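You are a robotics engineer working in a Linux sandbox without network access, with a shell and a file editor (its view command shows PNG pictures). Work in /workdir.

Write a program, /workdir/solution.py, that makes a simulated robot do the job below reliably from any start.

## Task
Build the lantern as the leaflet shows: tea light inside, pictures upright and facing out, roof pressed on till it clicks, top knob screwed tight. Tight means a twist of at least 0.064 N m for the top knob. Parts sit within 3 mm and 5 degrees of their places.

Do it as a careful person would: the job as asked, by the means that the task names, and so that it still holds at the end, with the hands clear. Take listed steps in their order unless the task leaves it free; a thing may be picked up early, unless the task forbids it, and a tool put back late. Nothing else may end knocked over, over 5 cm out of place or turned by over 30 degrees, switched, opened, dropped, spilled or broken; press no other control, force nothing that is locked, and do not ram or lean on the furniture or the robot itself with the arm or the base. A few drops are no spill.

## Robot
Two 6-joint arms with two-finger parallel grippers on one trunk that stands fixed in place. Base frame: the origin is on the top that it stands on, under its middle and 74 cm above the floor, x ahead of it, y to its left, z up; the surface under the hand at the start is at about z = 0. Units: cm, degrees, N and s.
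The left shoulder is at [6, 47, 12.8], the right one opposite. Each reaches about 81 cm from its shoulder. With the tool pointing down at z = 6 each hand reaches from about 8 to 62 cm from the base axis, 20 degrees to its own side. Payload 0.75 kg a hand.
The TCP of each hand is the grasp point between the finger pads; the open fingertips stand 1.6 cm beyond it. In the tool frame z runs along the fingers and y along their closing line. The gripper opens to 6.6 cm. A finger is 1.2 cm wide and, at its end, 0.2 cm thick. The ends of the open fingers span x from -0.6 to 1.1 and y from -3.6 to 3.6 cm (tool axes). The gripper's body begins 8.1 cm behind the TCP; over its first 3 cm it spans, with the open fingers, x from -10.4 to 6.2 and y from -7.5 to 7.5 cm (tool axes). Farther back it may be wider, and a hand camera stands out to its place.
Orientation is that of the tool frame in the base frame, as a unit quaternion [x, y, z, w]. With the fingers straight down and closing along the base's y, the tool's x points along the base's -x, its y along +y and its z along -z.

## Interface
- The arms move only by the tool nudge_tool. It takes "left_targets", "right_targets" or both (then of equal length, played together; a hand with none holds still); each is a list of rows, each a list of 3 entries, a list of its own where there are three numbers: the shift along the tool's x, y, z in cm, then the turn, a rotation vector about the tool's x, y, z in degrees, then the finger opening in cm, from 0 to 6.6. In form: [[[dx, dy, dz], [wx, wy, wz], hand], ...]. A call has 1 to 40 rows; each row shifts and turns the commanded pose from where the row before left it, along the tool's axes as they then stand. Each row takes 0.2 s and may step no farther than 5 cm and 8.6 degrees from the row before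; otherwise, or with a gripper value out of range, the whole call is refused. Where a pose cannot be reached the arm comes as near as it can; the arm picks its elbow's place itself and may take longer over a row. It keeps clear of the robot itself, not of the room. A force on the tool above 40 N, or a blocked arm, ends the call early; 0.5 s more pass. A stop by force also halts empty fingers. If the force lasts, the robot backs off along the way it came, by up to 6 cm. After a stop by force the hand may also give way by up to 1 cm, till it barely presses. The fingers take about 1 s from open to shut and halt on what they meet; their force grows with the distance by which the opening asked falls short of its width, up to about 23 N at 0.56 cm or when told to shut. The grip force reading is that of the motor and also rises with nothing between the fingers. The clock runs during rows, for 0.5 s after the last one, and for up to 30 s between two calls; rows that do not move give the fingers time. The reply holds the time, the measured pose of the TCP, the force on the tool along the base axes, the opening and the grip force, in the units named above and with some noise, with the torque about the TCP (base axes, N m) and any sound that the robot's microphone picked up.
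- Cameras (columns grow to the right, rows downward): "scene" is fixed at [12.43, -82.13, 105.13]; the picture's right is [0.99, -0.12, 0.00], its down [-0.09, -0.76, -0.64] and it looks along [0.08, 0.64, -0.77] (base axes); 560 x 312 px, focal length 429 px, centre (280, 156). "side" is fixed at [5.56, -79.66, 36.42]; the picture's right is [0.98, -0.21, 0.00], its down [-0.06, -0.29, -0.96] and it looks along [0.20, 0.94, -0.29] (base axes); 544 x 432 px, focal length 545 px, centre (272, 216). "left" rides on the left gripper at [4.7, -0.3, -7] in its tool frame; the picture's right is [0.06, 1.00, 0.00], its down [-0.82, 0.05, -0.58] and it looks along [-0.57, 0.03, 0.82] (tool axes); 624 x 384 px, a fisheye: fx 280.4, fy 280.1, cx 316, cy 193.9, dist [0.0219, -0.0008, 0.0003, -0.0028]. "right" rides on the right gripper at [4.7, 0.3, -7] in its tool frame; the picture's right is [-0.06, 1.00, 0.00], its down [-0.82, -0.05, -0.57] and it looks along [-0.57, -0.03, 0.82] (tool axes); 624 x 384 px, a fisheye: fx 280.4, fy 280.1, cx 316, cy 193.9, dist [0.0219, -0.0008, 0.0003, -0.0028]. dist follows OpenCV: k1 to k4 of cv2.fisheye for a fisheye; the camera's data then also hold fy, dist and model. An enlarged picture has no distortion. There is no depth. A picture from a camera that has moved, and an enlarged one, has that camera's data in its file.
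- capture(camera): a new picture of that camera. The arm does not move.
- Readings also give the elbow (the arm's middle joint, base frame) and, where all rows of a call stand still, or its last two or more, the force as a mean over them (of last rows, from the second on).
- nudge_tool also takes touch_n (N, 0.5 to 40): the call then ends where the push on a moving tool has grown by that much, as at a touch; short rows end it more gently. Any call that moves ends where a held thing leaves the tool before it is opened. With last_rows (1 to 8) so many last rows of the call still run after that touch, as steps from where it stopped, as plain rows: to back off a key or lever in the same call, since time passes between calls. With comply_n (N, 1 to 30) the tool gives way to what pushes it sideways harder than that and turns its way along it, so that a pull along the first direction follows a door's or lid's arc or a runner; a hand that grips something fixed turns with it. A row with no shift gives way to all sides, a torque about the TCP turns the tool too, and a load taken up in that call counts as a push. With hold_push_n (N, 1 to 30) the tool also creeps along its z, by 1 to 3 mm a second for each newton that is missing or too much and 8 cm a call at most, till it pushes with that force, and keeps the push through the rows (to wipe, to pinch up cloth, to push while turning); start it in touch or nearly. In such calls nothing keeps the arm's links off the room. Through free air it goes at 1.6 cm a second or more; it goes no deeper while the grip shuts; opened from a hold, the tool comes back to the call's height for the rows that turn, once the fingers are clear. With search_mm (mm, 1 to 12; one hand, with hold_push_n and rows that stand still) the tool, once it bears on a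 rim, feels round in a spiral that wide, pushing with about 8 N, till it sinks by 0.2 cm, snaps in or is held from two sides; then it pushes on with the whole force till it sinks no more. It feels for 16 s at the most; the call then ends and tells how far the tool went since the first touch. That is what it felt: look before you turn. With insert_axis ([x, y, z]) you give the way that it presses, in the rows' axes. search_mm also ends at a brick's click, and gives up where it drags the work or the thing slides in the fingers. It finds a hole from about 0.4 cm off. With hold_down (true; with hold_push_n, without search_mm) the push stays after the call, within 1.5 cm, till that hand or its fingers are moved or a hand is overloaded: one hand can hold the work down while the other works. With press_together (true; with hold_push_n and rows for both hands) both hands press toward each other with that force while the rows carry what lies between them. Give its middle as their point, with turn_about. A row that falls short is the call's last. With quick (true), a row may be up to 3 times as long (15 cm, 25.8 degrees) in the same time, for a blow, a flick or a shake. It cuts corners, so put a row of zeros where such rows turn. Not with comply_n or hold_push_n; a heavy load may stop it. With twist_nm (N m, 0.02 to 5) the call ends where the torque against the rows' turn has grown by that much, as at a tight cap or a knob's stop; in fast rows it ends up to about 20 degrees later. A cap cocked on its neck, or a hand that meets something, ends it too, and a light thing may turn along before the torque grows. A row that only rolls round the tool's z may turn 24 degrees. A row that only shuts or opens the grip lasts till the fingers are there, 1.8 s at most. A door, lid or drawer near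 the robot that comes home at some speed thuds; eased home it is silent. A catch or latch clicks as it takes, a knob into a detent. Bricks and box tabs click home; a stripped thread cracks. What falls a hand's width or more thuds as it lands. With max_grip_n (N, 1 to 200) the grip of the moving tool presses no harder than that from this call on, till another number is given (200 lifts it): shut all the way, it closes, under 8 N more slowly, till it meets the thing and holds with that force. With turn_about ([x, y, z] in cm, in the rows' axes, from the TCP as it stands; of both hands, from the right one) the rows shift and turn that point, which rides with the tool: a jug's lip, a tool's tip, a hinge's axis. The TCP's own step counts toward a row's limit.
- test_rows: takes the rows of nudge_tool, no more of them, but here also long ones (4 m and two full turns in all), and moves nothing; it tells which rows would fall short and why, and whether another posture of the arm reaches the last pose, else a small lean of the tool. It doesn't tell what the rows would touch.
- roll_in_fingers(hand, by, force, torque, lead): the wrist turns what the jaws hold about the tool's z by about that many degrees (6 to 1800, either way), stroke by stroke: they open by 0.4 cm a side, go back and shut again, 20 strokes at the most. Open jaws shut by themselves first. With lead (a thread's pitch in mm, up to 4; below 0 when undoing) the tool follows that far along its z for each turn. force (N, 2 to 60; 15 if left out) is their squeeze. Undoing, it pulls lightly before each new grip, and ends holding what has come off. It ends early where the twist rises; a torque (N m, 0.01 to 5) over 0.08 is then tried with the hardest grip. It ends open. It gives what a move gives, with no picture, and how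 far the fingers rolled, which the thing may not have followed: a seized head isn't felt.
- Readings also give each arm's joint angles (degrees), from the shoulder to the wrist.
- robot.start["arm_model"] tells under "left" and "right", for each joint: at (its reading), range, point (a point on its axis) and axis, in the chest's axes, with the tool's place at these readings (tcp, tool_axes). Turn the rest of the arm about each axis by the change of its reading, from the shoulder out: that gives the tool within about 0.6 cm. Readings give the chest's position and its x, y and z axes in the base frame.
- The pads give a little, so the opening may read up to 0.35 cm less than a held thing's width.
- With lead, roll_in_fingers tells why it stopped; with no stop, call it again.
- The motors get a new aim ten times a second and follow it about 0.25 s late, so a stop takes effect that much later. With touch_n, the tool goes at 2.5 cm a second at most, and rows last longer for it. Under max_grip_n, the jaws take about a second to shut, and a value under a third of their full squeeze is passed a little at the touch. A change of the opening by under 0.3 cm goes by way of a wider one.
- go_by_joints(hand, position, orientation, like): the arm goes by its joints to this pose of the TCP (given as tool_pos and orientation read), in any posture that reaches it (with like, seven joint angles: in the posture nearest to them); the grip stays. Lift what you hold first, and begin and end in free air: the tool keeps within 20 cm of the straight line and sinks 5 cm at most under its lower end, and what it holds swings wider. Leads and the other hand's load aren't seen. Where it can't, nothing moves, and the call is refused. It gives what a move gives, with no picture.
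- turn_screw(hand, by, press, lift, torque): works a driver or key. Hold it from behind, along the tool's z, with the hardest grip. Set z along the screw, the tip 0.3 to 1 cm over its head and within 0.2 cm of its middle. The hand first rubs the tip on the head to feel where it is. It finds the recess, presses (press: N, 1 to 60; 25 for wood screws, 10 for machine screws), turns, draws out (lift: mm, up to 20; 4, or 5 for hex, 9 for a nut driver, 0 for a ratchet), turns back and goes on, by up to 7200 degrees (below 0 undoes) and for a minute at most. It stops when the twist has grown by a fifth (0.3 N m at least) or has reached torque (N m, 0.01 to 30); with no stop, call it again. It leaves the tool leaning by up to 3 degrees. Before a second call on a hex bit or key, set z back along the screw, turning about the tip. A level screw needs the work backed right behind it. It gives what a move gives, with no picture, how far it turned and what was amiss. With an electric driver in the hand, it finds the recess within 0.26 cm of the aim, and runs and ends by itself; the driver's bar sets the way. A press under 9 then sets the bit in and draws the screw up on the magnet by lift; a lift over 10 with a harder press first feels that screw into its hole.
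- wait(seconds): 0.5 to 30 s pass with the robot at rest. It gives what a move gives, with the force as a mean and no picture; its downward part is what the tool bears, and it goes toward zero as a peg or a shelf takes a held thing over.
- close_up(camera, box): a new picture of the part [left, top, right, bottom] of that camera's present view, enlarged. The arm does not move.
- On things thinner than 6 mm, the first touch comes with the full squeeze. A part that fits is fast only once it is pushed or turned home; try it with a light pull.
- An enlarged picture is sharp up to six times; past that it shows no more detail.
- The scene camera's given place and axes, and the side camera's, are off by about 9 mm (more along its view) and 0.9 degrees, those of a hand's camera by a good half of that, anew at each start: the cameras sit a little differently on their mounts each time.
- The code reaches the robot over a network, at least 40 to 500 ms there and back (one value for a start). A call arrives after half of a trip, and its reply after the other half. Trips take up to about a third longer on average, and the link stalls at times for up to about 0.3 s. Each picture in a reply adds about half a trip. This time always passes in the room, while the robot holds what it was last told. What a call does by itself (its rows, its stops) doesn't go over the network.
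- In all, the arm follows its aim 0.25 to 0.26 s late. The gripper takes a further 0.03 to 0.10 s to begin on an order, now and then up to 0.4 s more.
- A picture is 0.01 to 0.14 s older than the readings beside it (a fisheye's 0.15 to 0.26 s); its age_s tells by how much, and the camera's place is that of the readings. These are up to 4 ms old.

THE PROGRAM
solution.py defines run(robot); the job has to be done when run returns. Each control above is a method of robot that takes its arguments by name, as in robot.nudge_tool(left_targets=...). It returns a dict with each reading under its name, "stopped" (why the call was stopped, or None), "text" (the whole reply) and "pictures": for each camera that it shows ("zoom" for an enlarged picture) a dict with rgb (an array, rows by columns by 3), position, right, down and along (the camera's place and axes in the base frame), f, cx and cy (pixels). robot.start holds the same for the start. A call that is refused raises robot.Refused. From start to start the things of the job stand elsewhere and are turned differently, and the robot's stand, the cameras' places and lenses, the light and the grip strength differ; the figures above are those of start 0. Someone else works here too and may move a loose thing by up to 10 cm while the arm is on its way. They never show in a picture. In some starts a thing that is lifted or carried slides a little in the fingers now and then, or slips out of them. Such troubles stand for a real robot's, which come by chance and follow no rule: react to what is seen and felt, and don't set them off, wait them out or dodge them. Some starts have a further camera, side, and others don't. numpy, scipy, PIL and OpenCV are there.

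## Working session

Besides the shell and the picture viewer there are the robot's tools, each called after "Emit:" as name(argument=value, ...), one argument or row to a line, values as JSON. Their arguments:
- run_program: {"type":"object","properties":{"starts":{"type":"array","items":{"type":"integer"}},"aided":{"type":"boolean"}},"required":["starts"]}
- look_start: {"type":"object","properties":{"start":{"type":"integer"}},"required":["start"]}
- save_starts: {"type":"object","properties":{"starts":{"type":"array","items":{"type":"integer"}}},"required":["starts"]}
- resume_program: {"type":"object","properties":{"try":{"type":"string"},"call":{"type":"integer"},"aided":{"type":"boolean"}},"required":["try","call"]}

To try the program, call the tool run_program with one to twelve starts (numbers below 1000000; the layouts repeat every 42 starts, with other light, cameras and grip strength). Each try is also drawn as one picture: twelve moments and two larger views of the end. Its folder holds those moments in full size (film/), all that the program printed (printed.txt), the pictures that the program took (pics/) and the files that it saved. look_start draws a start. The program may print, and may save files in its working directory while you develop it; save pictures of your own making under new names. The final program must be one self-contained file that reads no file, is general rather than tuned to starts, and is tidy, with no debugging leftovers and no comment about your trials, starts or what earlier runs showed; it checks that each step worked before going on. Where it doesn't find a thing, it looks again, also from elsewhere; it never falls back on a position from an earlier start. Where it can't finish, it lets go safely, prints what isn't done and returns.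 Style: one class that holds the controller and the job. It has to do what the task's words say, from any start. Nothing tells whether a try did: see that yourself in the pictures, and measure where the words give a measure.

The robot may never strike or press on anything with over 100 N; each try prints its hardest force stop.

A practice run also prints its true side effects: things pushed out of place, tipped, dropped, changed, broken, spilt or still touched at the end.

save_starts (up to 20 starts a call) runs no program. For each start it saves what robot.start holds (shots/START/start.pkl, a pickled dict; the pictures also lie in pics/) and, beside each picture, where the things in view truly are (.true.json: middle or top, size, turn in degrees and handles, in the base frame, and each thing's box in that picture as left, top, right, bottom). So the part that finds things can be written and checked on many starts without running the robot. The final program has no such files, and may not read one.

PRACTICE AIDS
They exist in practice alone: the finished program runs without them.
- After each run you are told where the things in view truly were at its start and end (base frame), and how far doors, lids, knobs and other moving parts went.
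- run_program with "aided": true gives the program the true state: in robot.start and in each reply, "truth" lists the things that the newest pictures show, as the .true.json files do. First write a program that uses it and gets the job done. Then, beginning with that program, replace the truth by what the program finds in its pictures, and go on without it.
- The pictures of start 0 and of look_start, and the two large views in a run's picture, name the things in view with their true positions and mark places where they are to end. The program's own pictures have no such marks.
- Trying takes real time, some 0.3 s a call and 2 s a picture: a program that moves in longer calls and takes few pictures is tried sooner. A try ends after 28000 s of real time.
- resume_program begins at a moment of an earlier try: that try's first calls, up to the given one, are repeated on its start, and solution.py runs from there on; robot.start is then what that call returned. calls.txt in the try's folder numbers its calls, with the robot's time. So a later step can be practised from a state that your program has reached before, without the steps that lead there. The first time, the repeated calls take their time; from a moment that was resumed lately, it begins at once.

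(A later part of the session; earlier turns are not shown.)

```bash
cd /workdir && cat mk.sh && wc -l src/*.py && cat src/a_head.py
```

```text
#!/bin/bash
cd /workdir
if [ "$1" = final ]; then cat src/a_head.py src/b_core.py src/c_job.py > solution.py
else cat src/a_head.py src/b_core.py src/c_job.py src/d_dev.py src/e_script.py > solution.py; fi
python3 -c "import ast;ast.parse(open('solution.py').read())" && wc -l solution.py
  436 src/a_head.py
  414 src/b_core.py
  212 src/c_job.py
   70 src/d_dev.py
   37 src/e_script.py
 1169 total
"""Builds the lantern: tea light, four picture panels, roof and top knob.

The arms' readings are too coarse for the grooves, so one Kalman filter holds the joint errors,
the camera mounts and the pose of every part, and is fed by fitting solid models of the parts to
the edges in the pictures. One hand works while the other one's camera watches from the side.
Lengths are in cm, poses are 4 x 4 matrices, twists are (shift, rotation vector in radians).
"""
from itertools import permutations, product
from types import SimpleNamespace as Record

import cv2
import numpy as np
from numpy.linalg import inv, norm
from scipy.spatial import ConvexHull
from scipy.spatial.transform import Rotation

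DEG = np.pi / 180


# ---------------------------------------------------------------- poses and arm kinematics

def exp(twist):
    pose = np.eye(4)
    pose[:3, :3] = cv2.Rodrigues(np.array(twist[3:], float))[0]
    pose[:3, 3] = twist[:3]
    return pose


def log(pose):
    return np.r_[pose[:3, 3], Rotation.from_matrix(pose[:3, :3]).as_rotvec()]


def shift(x=0.0, y=0.0, z=0.0):
    return exp([x, y, z, 0, 0, 0])


def turn(x=0.0, y=0.0, z=0.0):
    return exp([0, 0, 0, x * DEG, y * DEG, z * DEG])


def rigid(position, rotation):
    return exp(np.r_[position, rotation.as_rotvec()])


def apply(pose, points):
    return points @ pose[:3, :3].T + pose[:3, 3]


def adjoint(pose):
    """Matrix that takes a twist in the pose's own axes to the axes that the pose is given in."""
    axes = pose[:3, :3]
    return np.block([[axes, np.cross(pose[:3, 3], axes.T).T], [np.zeros((3, 3)), axes]])


def downward(yaw, lean=0.0):
    """Tool pointing down, its camera facing yaw; lean swings the fingers the way it faces."""
    return turn(z=yaw) @ turn(y=180 - lean)


def forward(arm, angles):
    """Tool pose, the twist of each joint (as columns) and a point on each joint's axis."""
    pose, points, axes = np.eye(4), np.empty((6, 3)), np.empty((6, 3))
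    for i, (point, axis) in enumerate(zip(arm.points, arm.axes)):
        points[i], axes[i] = apply(pose, point), pose[:3, :3] @ axis
        joint = np.eye(4)
        joint[:3, :3] = cv2.Rodrigues(axis * (angles[i] - arm.zero[i]))[0]
        joint[:3, 3] = point - joint[:3, :3] @ point
        pose = pose @ joint
    return pose @ arm.tool, np.r_[np.cross(points, axes).T, axes.T], points


def inverse(arm, goal, angles):
    """Joint angles next to the given ones that put the tool at goal, or None."""
    weights = np.array([1, 1, 1, 20, 20, 20.0])
    for _ in range(20):
        pose, twists, _ = forward(arm, angles)
        back = inv(pose)
        error = log(back @ goal) * weights
        if norm(error) < 2e-3:
            return angles
        slope = adjoint(back) @ twists * weights[:, None]
        step = np.linalg.solve(slope.T @ slope + 0.01 * np.eye(6), slope.T @ error)
        angles = angles + np.clip(step, -0.5, 0.5)
    return None


def levers(arm, angles):
    """How hard the hand's weight pulls at each joint; about 1 at the shoulder."""
    pose, twists, _ = forward(arm, angles)
    x, y, _ = apply(pose, np.array([0, 0, -8.0]))
    return twists.T @ [0, 0, -1, -y, x, 0] / 30


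# ---------------------------------------------------------------- solid models of the parts

BLACK, GREY, ORANGE, WHITE, RED, BRASS, BENCH = range(7)
UNKNOWN, HIDDEN = -1, -2


def box(x, y, z):
    return np.array(list(product(x, y, z)), float)


def square(*levels):
    return np.concatenate([box((-half, half), (-half, half), [z]) for half, z in levels])


def lathe(*levels, sides=24):
    angles = np.arange(sides) * 2 * np.pi / sides
    return np.array([[r * np.cos(a), r * np.sin(a), z] for r, z in levels for a in angles])


def rim(x, y, z, count=24):
    """Points along a level rectangle."""
    points = lathe((1, 0), sides=count)
    return points / np.abs(points).max(1, keepdims=True) * [x, y, 0] + [0, 0, z]


def model(*solids, probes=(), yaws=(0,)):
    """A part made of convex (corners, colour) solids, with sample points along its edges.

    probes are (colour, points) by which the part is spotted on the bench at any of the yaws.
    """
    planes, samples = [], []
    for corners, _ in solids:
        hull = ConvexHull(corners)
        faces = hull.equations
        face = (np.abs(faces[:, None] - faces).max(2) < 1e-5).argmax(1)
        planes.append(faces[np.unique(face)])
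        for i, neighbours in enumerate(hull.neighbors):
            for opposite, j in enumerate(neighbours):
                if j > i and face[i] != face[j]:
                    a, b = corners[np.delete(hull.simplices[i], opposite)]
                    length = norm(b - a)
                    count = int(np.ceil(4 * np.sqrt(length)))
                    samples += [np.r_[a + (k + 0.5) / count * (b - a), (b - a) / length,
                                      faces[i, :3], faces[j, :3]] for k in range(count)]
    points, runs, front, back = np.split(np.array(samples), 4, axis=1)
    corners = np.concatenate([corners for corners, _ in solids])
    middle = (corners.min(0) + corners.max(0)) / 2
    return Record(planes=np.concatenate(planes), first=np.cumsum([0] + [len(p) for p in planes[:-1]]),
                  colours=np.array([colour for _, colour in solids]), points=points, runs=runs,
                  front=front, back=back, middle=middle, radius=norm(corners - middle, axis=1).max(),
                  corners=corners, probes=probes, yaws=yaws)


FLOOR, POST_TOP, GROOVE = 1.78, 9.8, 3.83
PANEL_HEIGHT = 7.9
QUARTERS = (0, 90, 180, 270)
POST = (((3.47, 4.4), (3.47, 4.4)), ((4.04, 4.4), (3.04, 3.47)),
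        ((3.04, 3.47), (4.04, 4.4)), ((3.04, 3.62), (3.04, 3.62)))
NEST = model((square((6.19, 0), (6.19, 0.39)), GREY),
             *[(apply(turn(z=yaw), box((4.47, 4.97), (-4.97, 4.97), (0.39, 1.15))), GREY) for yaw in QUARTERS])
FRAME = model((square((4.4, 0.39), (4.4, FLOOR)), BLACK), (lathe((2.27, FLOOR), (2.27, 2.25)), BLACK),
              *[(box(x, y, (FLOOR, POST_TOP)) * [a, b, 1], BLACK)
                for x, y in POST for a in (1, -1) for b in (1, -1)],
              probes=((BLACK, np.r_[rim(1, 1, FLOOR, 8), rim(3.3, 3.3, FLOOR)]),
                      (GREY, rim(5.5, 5.5, 0.4)), (BENCH, rim(7.2, 7.2, 0))), yaws=range(-45, 45, 15))
RACK = model((box((-1.98, 1.98), (-8.93, 8.93), (0, 0.4)), ORANGE),
             *[(box(x, (-8.55, 8.55), (0.4, 2.1)), ORANGE) for x in ((-0.7, -0.2), (0.2, 0.7))],
             probes=((ORANGE, box((-1, 0, 1), np.linspace(-8, 8, 9), [0.6])),
                     (BENCH, np.r_[rim(3.2, 10.2, 0), box((-1, 0, 1), (-10, 10), [0])])),
             yaws=range(-90, 90, 10))
PANEL = model((box((-0.15, 0.15), (-3.4, 3.4), (0, PANEL_HEIGHT)), WHITE))
LIGHT = model((lathe((1.85, 0), (1.85, 1.76)), WHITE),
              (lathe((0.27, 1.76), (0.53, 2.54), (0.34, 3.32), (0.03, 4), sides=12), BRASS),
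              probes=((WHITE, lathe((1.2, 1.3), sides=12)), (BENCH, lathe((3.3, 0.9), sides=16))))
ROOF = model((square((4.9, 0), (4.9, 0.9)), RED), (square((4.74, 0.9), (1.48, 2.79)), RED),
             (square((1.48, 2.79), (1.48, 4.5)), RED), (lathe((0.36, 4.5), (0.36, 5.5), sides=12), RED),
             probes=((RED, np.r_[rim(1, 1, 2, 8), rim(4.1, 4.1, 0.6)]), (BENCH, rim(6, 6, 0.4))),
             yaws=range(-45, 45, 15))
KNOB = model((lathe((1.29, 0), (1.29, 1.11), (0.45, 1.79)), BRASS),
             (lathe((0.45, 1.79), (0.81, 2.45), (0.6, 3.02), (0.1, 3.4), sides=16), BRASS),
             probes=((BRASS, lathe((0.6, 0.9), sides=8)), (BENCH, lathe((2.7, 0.9), sides=16))))
LEAFLET = model((np.r_[box((0, 19), (-21, 21), [0]), box([13.5], (-21, 21), [26.5])], WHITE),
                probes=((WHITE, box([0.7], np.linspace(-20, 20, 15), [1.4])),
                        (BENCH, box([-1.5], np.linspace(-20, 20, 15), [0])),
                        (BENCH, box([1], (-25, -23, 23, 25), [0]))), yaws=range(-45, 46, 4))
TRUNK = model((lathe((4.8, 0), (4.8, 9), sides=12), HIDDEN),
              (np.r_[lathe((3, 9), sides=12), lathe((3, 70), sides=12) - [15, 0, 0]], HIDDEN))
COLUMN = model((lathe((8, 0), (6, 17), sides=12), HIDDEN))

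# The fingers in tool axes, shut: as they are, and padded for masking them out of pictures.
PINCH = np.array([0.35, 0, 1.56])
FINGER = np.r_[box((-0.16, 0.88), (-0.02, 0.01), [1.56]), box((-2.18, 2), (0.56, 2.48), [-4])]
PADDED = np.r_[box((-0.5, 1.15), (-0.15, 0.3), [1.8]), box((-2.8, 2.6), (0.3, 3.2), (-4, -6.3))]
MASKS = {side: model((PADDED * [1, side, 1], HIDDEN)) for side in (1, -1)}
HAND_MASK = model((box((-3, 3), (-7.7, 7.7), (-13, -6.3)), HIDDEN), (box((-10.6, 6.4), (-3, 3), (-22, -6.3)), HIDDEN))
# Spheres (x, y, z, radius) in tool axes that cover a finger and the rest of the hand.
FINGER_BALLS = np.array([[0.35, 0.1, 1.05, 0.55], [0.3, 0.5, -0.3, 0.9], [0.2, 0.9, -2.2, 1.5],
                         [0, 1.3, -5, 2.2]])
HAND_BALLS = np.array([[0, y, -10.6, 3] for y in (-5, -2.5, 0, 2.5, 5)] + [
    [-7.6, 0, -11, 3.2], [-4, 0, -13, 3], [4.7, 0, -7.6, 1.6], [0, 0, -15, 4], [0, 0, -20, 5]])


def distance(thing, points):
    """Rough signed distance from each point to a placed model."""
    planes = thing.model.planes
    heights = apply(inv(thing.pose), points) @ planes[:, :3].T + planes[:, 3]
    return np.maximum.reduceat(heights, thing.model.first, 1).min(1)


# ---------------------------------------------------------------- pictures

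# Ranges of brightness, red against blue and green against both, with the bench as the reference.
PALETTE = np.array([[(-3, -0.45), (-0.3, 0.25), (-0.1, 0.1)],
                    [(-0.5, 0.45), (-0.2, 0.15), (-0.1, 0.1)],
                    [(-1.5, 0.6), (0.9, 3), (-0.25, 0.3)],
                    [(-0.35, 1.2), (-0.15, 0.35), (-0.1, 0.12)],
                    [(-2, 0.6), (0.35, 3), (-1, -0.15)],
                    [(-1.2, 0.8), (0.5, 3), (0.2, 1)],
                    [(-0.7, 0.4), (-0.6, -0.24), (-0.1, 0.1)]], np.float32)
LEEWAY = np.array([0.15, 0.08, 0.06], np.float32)
BENCH_RGB = np.array([95, 118, 145], np.float32)
GRID = box(np.arange(-15, 62, 0.75), np.arange(-62, 65, 0.75), [0])


def make_view(picture, gain):
    """A picture with its lens, balanced on the bench's blue (by gain where too little shows)."""
    rgb = picture["rgb"].astype(np.float32)
    pixels = rgb[::4, ::4].reshape(-1, 3)
    blue = pixels[(pixels[:, 2] > 1.15 * pixels[:, 0]) & (pixels[:, 2] > 55)]
    if len(blue) > 0.1 * len(pixels):
        gain = BENCH_RGB / np.median(blue, 0)
    smooth = cv2.GaussianBlur(rgb * gain, (0, 0), 0.7)
    red, green, blue = np.log(smooth + 15).transpose(2, 0, 1)
    tones = np.dstack([(red + green + blue) / 3 - np.log(BENCH_RGB + 15).mean(), red - blue,
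                       green - (red + blue) / 2])
    axes = Rotation.from_matrix(np.c_[picture["right"], picture["down"], picture["along"]])
    return Record(pose=rigid(picture["position"], axes), smooth=smooth, tones=tones, gain=gain,
                  focal=np.array([picture["f"], picture.get("fy", picture["f"])]),
                  centre=np.array([picture["cx"], picture["cy"]]) - 0.5, maps={},
                  fisheye=picture["dist"] if picture.get("model") == "fisheye" else None,
                  size=np.array(rgb.shape[1::-1]))


def bend(view, angle):
    return np.polyval(np.r_[view.fisheye[::-1], 1], angle ** 2)


def project(view, points):
    local = (points - view.pose[:3, 3]) @ view.pose[:3, :3]
    flat, depth = local[..., :2], local[..., 2:]
    if view.fisheye is None:
        return view.centre + view.focal * flat / np.maximum(depth, 1e-3)
    radius = norm(flat, axis=-1, keepdims=True) + 1e-9
    angle = np.minimum(np.arctan2(radius, depth), 1.5)
    return view.centre + view.focal * flat * angle * bend(view, angle) / radius


def rays(view, pixels):
    flat = (pixels - view.centre) / view.focal
    radius = norm(flat, axis=1, keepdims=True) + 1e-9
    angle = np.arctan(radius)
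    if view.fisheye is not None:
        for _ in range(5):
            angle = radius / bend(view, angle)
    return np.c_[flat / radius * np.sin(angle), np.cos(angle)] @ view.pose[:3, :3].T


def likeness(tones, colour):
    excess = tones - np.clip(tones, PALETTE[colour, :, 0], PALETTE[colour, :, 1])
    return np.exp(-0.5 * ((excess / LEEWAY) ** 2).sum(-1))


def colour_map(view, colour):
    if colour not in view.maps:
        view.maps[colour] = likeness(view.tones, colour)
    return view.maps[colour]


def lookup(image, pixels, outside=0.0):
    column, row = np.rint(np.moveaxis(pixels, -1, 0)).astype(int)
    inside = (column >= 0) & (row >= 0) & (column < image.shape[1]) & (row < image.shape[0])
    return np.where(inside, image[row * inside, column * inside], outside)


def spot(views, part):
    """(score, pose) of the places on the bench whose colours suit the part, best first."""
    def seen(colour, points):
        pixels = [project(view, points) for view in views]
        shown, bench = (np.max([lookup(colour_map(view, c), at, outside) for view, at in zip(views, pixels)], 0)
                        for c, outside in ((colour, 0.3), (BENCH, 0.0)))
        return shown if colour == BENCH else shown * (1 - bench)

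    colour, points = part.probes[0]
    near = GRID[seen(colour, GRID + points.mean(0)) > 0.35]
    scores = np.ones((len(part.yaws), len(near)))
    for score, yaw in zip(scores, part.yaws):
        for colour, points in part.probes:
            alive = score > 0.3
            score[alive] *= seen(colour, near[alive, None] + apply(turn(z=yaw), points)).mean(1)
    found = []
    while scores.size and scores.max() > 0.3 and len(found) < 4:
        i, j = np.unravel_index(scores.argmax(), scores.shape)
        found.append((scores[i, j], shift(*near[j]) @ turn(z=part.yaws[i])))
        scores[:, norm(near - near[j], axis=1) < part.radius + 1] = 0
    return found


def cast(things, origin, directions):
    """Depth, colour, face normal and index of the thing that each ray meets first."""
    count = len(directions)
    depth, normal = np.full(count, np.inf), np.zeros((count, 3))
    colour, owner = np.full(count, UNKNOWN), np.full(count, -1)
    for index, thing in enumerate(things):
        part = thing.model
        middle = apply(thing.pose, part.middle) - origin
        close = np.flatnonzero((directions @ middle) ** 2 > middle @ middle - part.radius ** 2)
        if not len(close):
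            continue
        normals = part.planes[:, :3] @ thing.pose[:3, :3].T
        rate = directions[close] @ normals.T + 1e-12
        reach = -(normals @ (origin - thing.pose[:3, 3]) + part.planes[:, 3]) / rate
        entries = np.where(rate < 0, reach, -np.inf)
        enter = np.maximum.reduceat(entries, part.first, 1)
        leave = np.minimum.reduceat(np.where(rate > 0, reach, np.inf), part.first, 1)
        enter[(enter > leave) | (enter < 0)] = np.inf
        nearest = enter.min(1)
        wins = nearest < depth[close]
        hit = close[wins]
        depth[hit], owner[hit], colour[hit] = nearest[wins], index, part.colours[enter[wins].argmin(1)]
        normal[hit] = normals[(entries[wins] == nearest[wins, None]).argmax(1)]
    return depth, colour, normal, owner


def outline(view, part, pose, others):
    """The part's visible edge points, their normals in the picture and the colours on both sides."""
    things = [Record(model=part, pose=pose)] + others
    origin = view.pose[:3, 3]
    sight = part.points - apply(inv(pose), origin)
    front, back = (part.front * sight).sum(1) < 0, (part.back * sight).sum(1) < 0
    pixels = project(view, apply(pose, part.points))
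    run = project(view, apply(pose, part.points + 0.01 * part.runs)) - pixels
    keep = ((front != back) | (front & ((part.front * part.back).sum(1) < 0.85)))
    keep &= (pixels > 4).all(1) & (pixels < view.size - 5).all(1)
    keep &= norm(run, axis=1) * norm(sight, axis=1) > 0.002 * view.focal[0]
    pixels, run, far = pixels[keep], run[keep], norm(sight[keep], axis=1)
    across = run[:, ::-1] * [-1, 1] / norm(run, axis=1, keepdims=True)
    depth = cast(things, origin, sight[keep] @ pose[:3, :3].T / far[:, None])[0]
    left_depth, left, left_face, left_owner = cast(things, origin, rays(view, pixels - 1.5 * across))
    right_depth, right, right_face, right_owner = cast(things, origin, rays(view, pixels + 1.5 * across))
    seen = (depth > far - 0.05) & ((left_owner == 0) | (right_owner == 0))
    seen &= (left != HIDDEN) & (right != HIDDEN)
    seen &= (left != right) | ((left_face * right_face).sum(1) < 0.9) | (np.maximum(left_depth, right_depth) > far + 2)
    return Record(points=part.points[keep][seen], across=across[seen], left=left[seen], right=right[seen])


def pixel_slopes(view, pose, points):
    """Pixels of a part's points, and how they move with a twist of the part."""
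    pixels = project(view, apply(pose, points))
    moved = [project(view, apply(pose @ exp(1e-4 * twist), points)) for twist in np.eye(6)]
    return pixels, (np.stack(moved, 2) - pixels[..., None]) / 1e-4


def side_likeness(tones, colour, opposite):
    """How well tones suit one side of an edge; an unknown side is bench, or unlike the other side."""
    own = likeness(tones, np.where(colour == UNKNOWN, BENCH, colour)[:, None])
    unlike = 0.6 * (1 - likeness(tones, opposite[:, None]))
    return np.where((colour == UNKNOWN)[:, None], np.maximum(own, unlike), own)


def edge_peaks(view, edge, pixels, reach):
    """Offsets and weights of the colour steps along each edge point's normal."""
    gap = 4 if view.fisheye is not None else 6
    steps = np.arange(-2 * reach - gap, 2 * reach + gap + 1) / 2
    x, y = (pixels[:, None] + steps[:, None] * edge.across[:, None]).astype(np.float32).transpose(2, 0, 1)
    tones, smooth = (cv2.remap(image, x, y, cv2.INTER_LINEAR, borderMode=cv2.BORDER_REPLICATE)
                     for image in (view.tones, view.smooth))
    slope = norm(smooth[:, gap + 2:2 - gap] - smooth[:, gap - 2:-2 - gap], axis=2)
    before, after = np.roll(slope, 1, 1), np.roll(slope, -1, 1)
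    peak = (slope >= before) & (slope > after)
    peak[:, [0, -1]] = False
    fraction = 0.5 * (before - after) / np.minimum(before - 2 * slope + after, -1e-6)
    left, right = tones[:, :-2 * gap], tones[:, 2 * gap:]
    weight = peak * np.clip((norm(left - right, axis=2) - 0.05) / 0.2, 0, 1) * np.clip(slope / 8, 0, 1)
    weight *= 0.05 + side_likeness(left, edge.left, edge.right)
    weight *= 0.05 + side_likeness(right, edge.right, edge.left)
    return steps[gap:-gap] + 0.5 * np.clip(fraction, -0.5, 0.5), weight


def rough_fit(view, part, pose, others, prior):
    """Twist of the part that best matches the colours, by a grid over what is least certain."""
    twist, root, span = np.zeros(6), np.linalg.cholesky(prior), 3.0
    while True:
        edge = outline(view, part, pose @ exp(twist), others)
        border = np.flatnonzero(edge.left != edge.right)
        if len(border) < 8:
            return twist
        border = border[::len(border) // 150 + 1]
        pixels, slopes = pixel_slopes(view, pose @ exp(twist), edge.points[border])
        _, spread, axes = np.linalg.svd(slopes.reshape(-1, 6) @ root / np.sqrt(len(border)), False)
        if span * spread[0] < 5:
            return twist
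        step = max(span * spread[0] / 10, 1.5)
        counts = (np.minimum(span * spread[0], 3 * spread[:3]) / step).astype(int)
        grid = box(*[np.arange(-n, n + 1) * step / s for n, s in zip(counts, spread)])
        tries = grid @ axes[:3] @ root.T
        moved = pixels + np.einsum("nak,tk->tna", slopes, tries)
        score = np.ones(moved.shape[:2])
        for sign, sides, opposites in ((-1, edge.left, edge.right), (1, edge.right, edge.left)):
            beside = moved + sign * (1 + 0.6 * step) * edge.across[border]
            for colour, opposite in set(zip(sides[border], opposites[border])):
                image = colour_map(view, BENCH if colour == UNKNOWN else colour)
                if colour == UNKNOWN:
                    image = np.maximum(image, 0.6 * (1 - colour_map(view, opposite)))
                these = (sides[border] == colour) & (opposites[border] == opposite)
                score[:, these] *= lookup(cv2.GaussianBlur(image, (0, 0), 0.4 * step), beside[:, these], 0.4)
        unlikely = (np.linalg.solve(root, (twist + tries).T) ** 2).sum(0)
        twist = twist + tries[(score.mean(1) - 0.004 * unlikely).argmax()]
        span /= 5


def fit(view, part, pose, others, prior):
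    """Twist that lays the part's edges on the picture's, its covariance and the share of them found."""
    twist, stiffness = rough_fit(view, part, pose, others, prior), inv(prior)
    far = norm(apply(pose, part.middle) - view.pose[:3, 3])
    blur = max(0.8 * max(1, view.focal[0] / 600) ** 0.5, 0.028 * view.focal[0] / max(far, 10))
    for stage, width in enumerate(blur * np.array([6, 5, 4, 3, 2.5, 2, 1.5, 1.2, 1, 1, 1])):
        if stage % 4 == 0:
            edge = outline(view, part, pose @ exp(twist), others)
        border = edge.left != edge.right
        if border.sum() < 8:
            return twist, prior, 0.0
        pixels, slopes = pixel_slopes(view, pose @ exp(twist), edge.points)
        slopes = np.einsum("nak,na->nk", slopes, edge.across)
        widths = np.minimum(width, blur + 1.5 * np.sqrt((slopes @ prior * slopes).sum(1)))
        offsets, weights = edge_peaks(view, edge, pixels, int(3 * width + 2))
        weights = weights * np.exp(-0.5 * (offsets / widths[:, None]) ** 2)
        total = weights.sum(1) + 1e-9
        found = total / (total + 0.15)
        trust = found * np.where(border, 1, 0.4) / widths ** 2 * min(1, 120 / len(pixels))
        curvature = slopes.T @ (slopes * trust[:, None]) + stiffness
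        pull = slopes.T @ (trust * (weights * offsets).sum(1) / total) - stiffness @ twist
        twist = twist + np.linalg.solve(curvature, pull)
    return twist, inv(curvature), found[border].mean() / 0.88
```

```bash
cd /workdir && cat src/b_core.py
```

```text
# ---------------------------------------------------------------- the controller and the job

JOINTS = [0, 1, 3, 4, 5, 6]
# Standard deviations: joint offsets, sag under load, play in the joints, camera mount.
PLAY = np.array([0.35, 0.5, 0.6, 0.7, 0.7, 0.6]) * DEG
ARM_DOUBT = np.r_[[2.5 * DEG] * 6, [2 * DEG] * 6, PLAY, [0.45] * 3, [0.4 * DEG] * 3]
OPEN, SHUT = 6.6, 0.0


def doubt(*values):
    """Standard deviations of a pose, given in cm and degrees."""
    return np.array(values) * [1, 1, 1, DEG, DEG, DEG]


class LanternBuilder:
    def __init__(self, robot):
        self.robot = robot
        self.cov = np.zeros((0, 0))
        self.things = []
        self.arms = [self.add_arm(name) for name in ("left", "right")]
        self.nest, self.frame = self.add("nest", NEST), self.add("frame", FRAME)
        self.racks = [self.add("rack", RACK) for _ in range(2)]
        self.panels = [self.add("panel", PANEL, width=0.3, mouth=POST_TOP - FLOOR, clarity=0) for _ in range(4)]
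        self.light = self.add("tea light", LIGHT, width=3.7, mouth=0.47, pinch=[0.35, 0.8])
        self.roof = self.add("roof", ROOF, width=2.96, mouth=0.6, pinch=[0.35, 3.0])
        self.knob = self.add("top knob", KNOB, width=2.58, mouth=1.0, pinch=[0.1, 0.3])
        self.leaflet = self.add("leaflet", LEAFLET)
        self.body = [Record(model=TRUNK, pose=np.eye(4))] + [
            Record(model=COLUMN, pose=shift(*arm.points[1, :2])) for arm in self.arms]
        self.read(robot.start)
        for arm in self.arms:
            side = np.sign(arm.points[1, 1])
            arm.aim, arm.home = arm.read, self.posture(arm, shift(24, side * 38, 28) @ downward(-side * 25))

    # ------------------------------------------------------------ the filter

    def grow(self, deviations):
        size = len(self.cov)
        self.cov = np.pad(self.cov, (0, len(deviations)))
        self.cov[size:, size:] = np.diag(np.square(deviations))
        return slice(size, len(self.cov))

    def add_arm(self, name):
        start = self.robot.start
        data = start["arm_model"][name]
        chest = rigid(start["chest position"], Rotation.from_matrix(np.transpose(start["chest axes"])))
        axes = np.array(data["axis"])[JOINTS] @ chest[:3, :3].T
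        tool = chest @ rigid(data["tcp"], Rotation.from_matrix(np.transpose(data["tool_axes"])))
        view = make_view(start["pictures"][name], np.ones(3, np.float32))
        zero = np.array(data["at"])[JOINTS] * DEG
        return Record(name=name, zero=zero, angles=zero, limits=np.array(data["range"])[JOINTS].T * DEG,
                      points=apply(chest, np.array(data["point"])[JOINTS]), tool=tool,
                      axes=axes / norm(axes, axis=1, keepdims=True), errors=np.zeros((3, 6)),
                      mount=inv(tool) @ view.pose, gain=view.gain, index=self.grow(ARM_DOUBT),
                      grip=OPEN, load=None)

    def add(self, name, part, **facts):
        thing = Record(name=name, model=part, pose=None, holder=None, seat=None,
                       index=self.grow(np.ones(6)), **facts)
        self.things.append(thing)
        return thing

    def known(self, *without):
        return [t for t in self.things if t.pose is not None and not any(t is w for w in without)]

    def other(self, arm):
        return self.arms[arm is self.arms[0]]

    def slip(self, arm, angles):
        """What the true joint angles have beyond the read ones."""
        offset, sag, play = arm.errors
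        return offset + sag * levers(arm, angles) + play

    def refresh(self):
        for arm in self.arms:
            arm.pose, arm.twists, _ = forward(arm, arm.angles + self.slip(arm, arm.angles))
            if arm.load:
                arm.load.pose = arm.pose @ arm.load.in_hand

    def read(self, reply):
        """Takes in a reply's readings; what is known of the play fades as the joints move."""
        for arm in self.arms:
            arm.read = rigid(reply[arm.name + "_tool_pos"], Rotation.from_quat(reply[arm.name + "_orientation"]))
            rough = np.array(reply[arm.name + "_joint angles"])[JOINTS] * DEG
            angles = inverse(arm, arm.read, rough)
            angles = rough if angles is None else angles
            kept = np.exp(-norm(angles - arm.angles) / (40 * DEG))
            play = slice(arm.index.start + 12, arm.index.start + 18)
            arm.errors[2] *= kept
            self.cov[play] *= kept
            self.cov[:, play] *= kept
            self.cov[play, play] += np.diag((1 - kept ** 2) * PLAY ** 2)
            arm.angles, arm.opening = angles, reply[arm.name + "_opening"]
        self.refresh()

    def adjust(self, step):
        for arm in self.arms:
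            arm.errors += step[arm.index][:18].reshape(3, 6)
            arm.mount = arm.mount @ exp(step[arm.index][18:])
        for thing in self.known():
            if thing.holder:
                thing.in_hand = thing.in_hand @ exp(step[thing.index])
            else:
                thing.pose = thing.pose @ exp(step[thing.index])
        self.refresh()

    def put(self, thing, pose, deviations, base=None):
        """Sets a thing's pose anew, with its doubt counted from the base thing's pose if given."""
        thing.pose = pose
        if thing.holder:
            thing.in_hand = inv(thing.holder.pose) @ pose
        link = np.zeros((6, len(self.cov))) if base is None else adjoint(inv(pose)) @ self.motion(base)
        shared = link @ self.cov
        self.cov[thing.index], self.cov[:, thing.index] = shared, shared.T
        self.cov[thing.index, thing.index] = shared @ link.T + np.diag(deviations ** 2)

    def loosen(self, thing, deviations):
        self.cov[thing.index, thing.index] += np.diag(deviations ** 2)

    def spin(self, thing, yaw):
        """Turns the axes of a symmetric thing about its upright."""
        back = adjoint(turn(z=-yaw))
        thing.pose = thing.pose @ turn(z=yaw)
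        self.cov[thing.index] = back @ self.cov[thing.index]
        self.cov[:, thing.index] = self.cov[:, thing.index] @ back.T

    def arm_motion(self, arm, camera=False):
        """How the tool or its camera moves in the base frame with the filter's state."""
        slopes = np.zeros((6, len(self.cov)))
        slopes[:, arm.index] = np.c_[arm.twists, arm.twists * levers(arm, arm.angles), arm.twists,
                                     adjoint(arm.pose @ arm.mount) * camera]
        return slopes

    def motion(self, thing):
        slopes = self.arm_motion(thing.holder) if thing.holder else np.zeros((6, len(self.cov)))
        if thing.index:
            slopes[:, thing.index] = adjoint(thing.pose)
        return slopes

    # ------------------------------------------------------------ looking

    def look(self, arm, points=None, margin=25):
        """A picture from a hand's camera: all of its view, or enlarged around the points."""
        if points is None:
            picture = self.robot.capture(camera=arm.name)["pictures"][arm.name]
        else:
            arm.lens.pose = arm.pose @ arm.mount
            pixels = np.clip(project(arm.lens, points), 0, arm.lens.size)
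            far = norm(points.mean(0) - arm.lens.pose[:3, 3])
            half = np.clip(max(np.ptp(pixels, axis=0).max() / 2 + margin, 2000 / far), 55, 170)
            middle = np.clip((pixels.min(0) + pixels.max(0)) / 2, half, arm.lens.size - half)
            frame = [int(v) for v in np.r_[middle - half, middle + half]]
            picture = self.robot.close_up(camera=arm.name, box=frame)["pictures"]["zoom"]
        view = make_view(picture, arm.gain)
        view.arm, view.pose, arm.gain = arm, arm.pose @ arm.mount, view.gain
        if points is None:
            arm.lens = Record(focal=view.focal, centre=view.centre, fisheye=view.fisheye, size=view.size)
        return view

    def scenery(self, view, thing):
        """All that may hide the thing or lie behind it."""
        masks = [Record(model=MASKS[side], pose=arm.pose @ shift(y=side * arm.opening / 2))
                 for arm in self.arms for side in (1, -1)]
        masks.append(Record(model=HAND_MASK, pose=self.other(view.arm).pose))
        return self.known(thing) + self.body + masks

    def match(self, view, thing, least=0.5, wider=None, others=None):
        """Fits the thing to the view and updates the filter if enough of its edges are found.

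        wider is a doubt that the thing is granted on top where it then fits much better.
        """
        arm = view.arm

        def relative():
            view.pose = arm.pose @ arm.mount
            return inv(view.pose) @ (thing.pose if thing.index else arm.pose)

        seen = relative()
        slopes = adjoint(inv(thing.pose)) @ (self.motion(thing) - self.arm_motion(arm, camera=True))
        grain = norm(seen[:3, 3]) / min(view.focal[0], 900)
        noise = np.diag(doubt(*[0.005 + 0.25 * grain] * 3, *[0.05 + 1.5 * grain] * 3) ** 2)
        prior = slopes @ self.cov @ slopes.T + noise
        others = self.scenery(view, thing) if others is None else others
        twist, left, support = fit(view, thing.model, thing.pose, others, prior)
        if wider is not None and support < 0.8:
            second = fit(view, thing.model, thing.pose, others, prior + np.diag(wider ** 2))
            if second[2] > max(support + 0.15, least + 0.1):
                self.loosen(thing, wider)
                (twist, left, support), prior = second, prior + np.diag(wider ** 2)
        if support < least or twist @ np.linalg.solve(prior, twist) > 60:
            return False
        gain = self.cov @ slopes.T @ inv(prior)
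        goal = seen @ exp((prior - noise) @ np.linalg.solve(prior, twist))
        for _ in range(3):
            self.adjust(gain @ log(inv(relative()) @ goal))
        relative()
        self.cov -= gain @ (prior - left) @ gain.T
        self.cov = (self.cov + self.cov.T) / 2
        return True

    def match_fingers(self, view):
        """Finds where the camera sits from the outline of its own fingers."""
        arm = view.arm
        part = model(*[((FINGER + [0, arm.opening / 2, 0]) * [1, side, 1], BLACK) for side in (1, -1)])
        ends = part.points[:, 2] > -2
        part.points, part.runs, part.front, part.back = (
            values[ends] for values in (part.points, part.runs, part.front, part.back))
        return self.match(view, Record(name="fingers", model=part, pose=arm.pose, holder=arm, index=None), 0.6, others=[])

    def discover(self, view, thing, least):
        """Spots a thing that stands on the bench and confirms it by its edges."""
        thing.pose = None
        for score, pose in spot([view], thing.model):
            middle = apply(pose, thing.model.probes[0][1]).mean(0, keepdims=True)
            taken = any(distance(other, middle)[0] < 0.5 for other in self.known())
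            if score >= least and not taken and norm(middle - view.pose[:3, 3]) < 55:
                self.put(thing, pose, doubt(1.5, 1.5, 0.02, 0.1, 0.1, 7 if len(thing.model.yaws) > 1 else 0.1))
                if self.match(view, thing, 0.6):
                    return True
                thing.pose = None
        return False

    def read_picture(self, view, panel):
        """Turns the panel's model round, if need be, so that its picture faces +x."""
        eye = apply(inv(panel.pose), view.pose[:3, 3]) - [0, 0, 5]
        points = apply(panel.pose, box([0], np.linspace(-2.6, 2.6, 12), np.linspace(2.8, 7, 10)))
        sight = points - view.pose[:3, 3]
        owner = cast([panel] + self.scenery(view, panel), view.pose[:3, 3], sight / norm(sight, axis=1)[:, None])[3]
        shades = lookup(view.tones[..., 0], project(view, points), np.nan)[owner == 0]
        shades = shades[np.isfinite(shades)]
        clarity = abs(eye[0]) / (eye @ eye) * view.focal[0] * len(shades) / len(points)
        if len(shades) > 70 and clarity > max(panel.clarity, 1.2):
            panel.clarity, panel.contrast = clarity, np.ptp(np.percentile(shades, (8, 80)))
            if (panel.contrast > 0.15) != (eye[0] > 0):
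                self.spin(panel, 180)

    def take_stock(self, arm):
        """Looks from where the hand is: refines what is known and searches for the rest."""
        view = self.look(arm)
        if not arm.load:
            self.match_fingers(view)
        for thing in [self.frame, self.nest] + self.racks:
            if thing.pose is not None:
                self.match(view, thing, 0.55)
        if self.frame.pose is None and self.discover(view, self.frame, 0.45):
            self.put(self.nest, self.frame.pose, doubt(0.06, 0.06, 0.01, 0.05, 0.05, 0.5), self.frame)
            self.match(view, self.nest)
        for rack, panels in zip(self.racks, (self.panels[:2], self.panels[2:])):
            if rack.pose is None and self.discover(view, rack, 0.4):
                for panel, place in zip(panels, (-5, 5)):
                    self.put(panel, rack.pose @ shift(0, place, 0.4), doubt(0.05, 0.5, 0.03, 0.2, 1, 0.3), rack)
        for panel in self.panels:
            if panel.pose is not None and not panel.holder and self.match(view, panel, 0.55):
                self.read_picture(view, panel)
        for thing, least in ((self.roof, 0.45), (self.knob, 0.55), (self.light, 0.6)):
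            if thing.pose is None:
                self.discover(view, thing, least)
        return view

    # ------------------------------------------------------------ moving

    def posture(self, arm, pose, seed=None):
        """Read joint angles that truly put the tool at the pose, or None if out of range."""
        if seed is None:
            wrist = apply(pose, np.array([0, 0, -20.0])) - arm.points[1]
            ahead = arm.points[4] - arm.points[1]
            swing = np.angle(complex(*wrist[:2]) / complex(*ahead[:2])) * arm.axes[0, 2]
            if norm(wrist) > 60.2:
                return None
            seed = np.r_[arm.zero[0] + swing, np.array([10, 80, 0, 80, 0]) * DEG]
        angles = inverse(arm, pose, seed)
        if angles is None:
            return None
        angles = angles - self.slip(arm, angles - self.slip(arm, angles))
        angles[5] = (angles[5] + np.pi) % (2 * np.pi) - np.pi
        return angles

    def strain(self, arm, angles):
        """A posture's cost: nought when at ease, growing toward the limits, infinite beyond."""
        if angles is None:
            return np.inf
        low, high = arm.limits / DEG
        low[2:5], high[3] = (26, -100, 12), 100
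        room = np.minimum(angles / DEG - low, high - angles / DEG) - 4
        if room.min() < 0:
            return np.inf
        return (np.maximum(0, 1 - room / [10, 10, 25, 40, 15, 15]) ** 2) @ [1, 1, 4, 1, 1, 1]

    def balls(self, arm, angles, opening):
        """Spheres that cover the hand and the forearm in a posture."""
        pose, _, joints = forward(arm, angles + self.slip(arm, angles))
        finger = FINGER_BALLS + [0, opening / 2, 0, 0]
        balls = np.r_[finger, finger * [1, -1, 1, 1], HAND_BALLS]
        forearm = np.linspace(joints[4], joints[2], 6)[1:]
        return pose, np.r_[np.c_[apply(pose, balls[:, :3]), balls[:, 3]], np.c_[forearm, [4.5] * 5]]

    def gap(self, balls, *without):
        """Least distance from the spheres to the things and the robot's fixed parts."""
        things = [thing for thing in self.known(*without) if not thing.holder]
        return min((distance(thing, balls[:, :3]) - balls[:, 3]).min() for thing in things + self.body)

    @staticmethod
    def apart(balls, others):
        return (norm(balls[:, None, :3] - others[:, :3], axis=2) - balls[:, 3:] - others[:, 3]).min()

    def send(self, arm, aims, stride=2.5, rest=1, **options):
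        """Leads the arm's aim through read poses in straight pieces."""
        rows, ends, aim = [], [], arm.aim
        for goal in aims:
            step = log(inv(aim) @ goal)
            for left in range(int(max(norm(step[:3]) / stride, norm(step[3:]) / (7 * DEG))) + 1, 0, -1):
                step = log(inv(aim) @ goal) / left
                aim = aim @ exp(step)
                rows.append([step[:3].tolist(), (step[3:] / DEG).tolist(), arm.grip])
                ends.append(aim)
        rows += [[[0, 0, 0], [0, 0, 0], arm.grip]] * rest
        ends += [aim] * rest
        for first in range(0, len(rows), 40):
            reply = self.robot.nudge_tool(**{arm.name + "_targets": rows[first:first + 40]}, **options)
            self.read(reply)
            arm.aim = ends[:first + 40][-1]
            halted = reply["stopped"] or "out of reach" in reply["text"] or norm((arm.aim - arm.read)[:3, 3]) > 3.5
            if halted or options:
                arm.aim = arm.read
            if arm.load and arm.grip == SHUT and not self.holds(arm, arm.load):
                lost = self.drop(arm)
                raise RuntimeError(f"the {lost.name} left the fingers")
            if halted and not options:
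                raise RuntimeError(f"the {arm.name} arm was stopped")
        return reply

    @staticmethod
    def holds(arm, thing):
        return max(thing.width - 0.6, 0.11) < arm.opening < thing.width + 0.3

    def drop(self, arm):
        thing = arm.load
        arm.load = thing.holder = None
        return thing

    def move(self, arm, pose, **options):
        """Goes straight to a pose nearby, allowing for how far the arm now trails its aim."""
        angles = self.posture(arm, pose, arm.angles)
        if angles is None:
            raise RuntimeError(f"the {arm.name} arm can't reach")
        return self.send(arm, [forward(arm, angles)[0] @ inv(arm.read) @ arm.aim], **options)

    def route(self, arm, angles):
        """The lowest arc through the joints to a posture that keeps clear, and its clearance."""
        partner = self.other(arm)
        partner = self.balls(partner, partner.angles, partner.opening)[1]
        shares = np.linspace(0, 1, int(np.abs(angles - arm.angles).max() / (5 * DEG)) + 6)[:, None]
        best = None
        for lift in (0, 5, 10, 16, 24, 34):
            arc = np.sin(np.pi * shares) ** 0.7 * lift * DEG * [0, -1, 0, 0, 0.6, 0]
            path = np.clip(arm.angles + shares * (angles - arm.angles) + arc, *(arm.limits + [[0.03], [-0.03]]))
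            gaps = []
            for step in path:
                pose, balls = self.balls(arm, step, arm.opening)
                if arm.load:
                    corners = apply(pose @ arm.load.in_hand, arm.load.model.corners)
                    balls = np.r_[np.c_[corners, np.zeros(len(corners))], balls]
                gaps.append(min(self.gap(balls), self.apart(balls, partner) - 1, (balls[:, 2] - balls[:, 3]).min()))
            spare = (gaps - np.minimum(3, np.interp(shares[:, 0], (0, 0.3, 0.7, 1), (gaps[0], 3, 3, gaps[-1])))).min()
            if best is None or spare > best[1] + 0.2:
                best = path[1:], spare
            if spare > -0.4:
                break
        return best

    def travel(self, arm, angles):
        """Goes to a posture through free air; the other arm makes way if it has to."""
        if angles is None:
            raise RuntimeError(f"the {arm.name} arm can't reach")
        path, spare = self.route(arm, angles)
        partner = self.other(arm)
        if spare < -0.4 and not partner.load and angles is not arm.home:
            self.park(partner)
            path, spare = self.route(arm, angles)
        self.send(arm, [shift(z=0.3) @ forward(arm, step)[0] for step in path], stride=3.5, rest=2)

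    def park(self, arm):
        if np.abs(arm.angles - arm.home).max() > 8 * DEG:
            self.travel(arm, arm.home)

    def set_grip(self, arm, opening):
        arm.grip = opening
        self.send(arm, [], rest=3)

    @staticmethod
    def offset(arm, anchor, target):
        """Twist from the target to the anchor, a pose that rides with the tool."""
        return log(inv(target) @ arm.pose @ anchor)

    def steer(self, arm, anchor, target, rise, gain=0.6):
        """One step up or down that also brings the anchor nearer to the target's upright."""
        offset = self.offset(arm, anchor, target)
        aim = offset * (1 - gain)
        aim[2] = offset[2] + rise
        self.move(arm, target @ exp(aim) @ inv(anchor))

    def lower(self, arm, anchor, target, goal, step, patience=2.0):
        """Steers the anchor down to a height over the target; False if it is held up before."""
        missing, height = 0.0, self.offset(arm, anchor, target)[2]
        while height > goal + 0.05:
            fall = np.clip(0.6 * (height - goal), 0.2, step)
            self.steer(arm, anchor, target, -fall)
            before, height = height, self.offset(arm, anchor, target)[2]
            missing = 0 if before - height > 0.6 * fall else missing + fall - before + height
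            if missing > patience and (arm.aim - arm.read)[2, 3] < -0.4:
                return False
        return True
```

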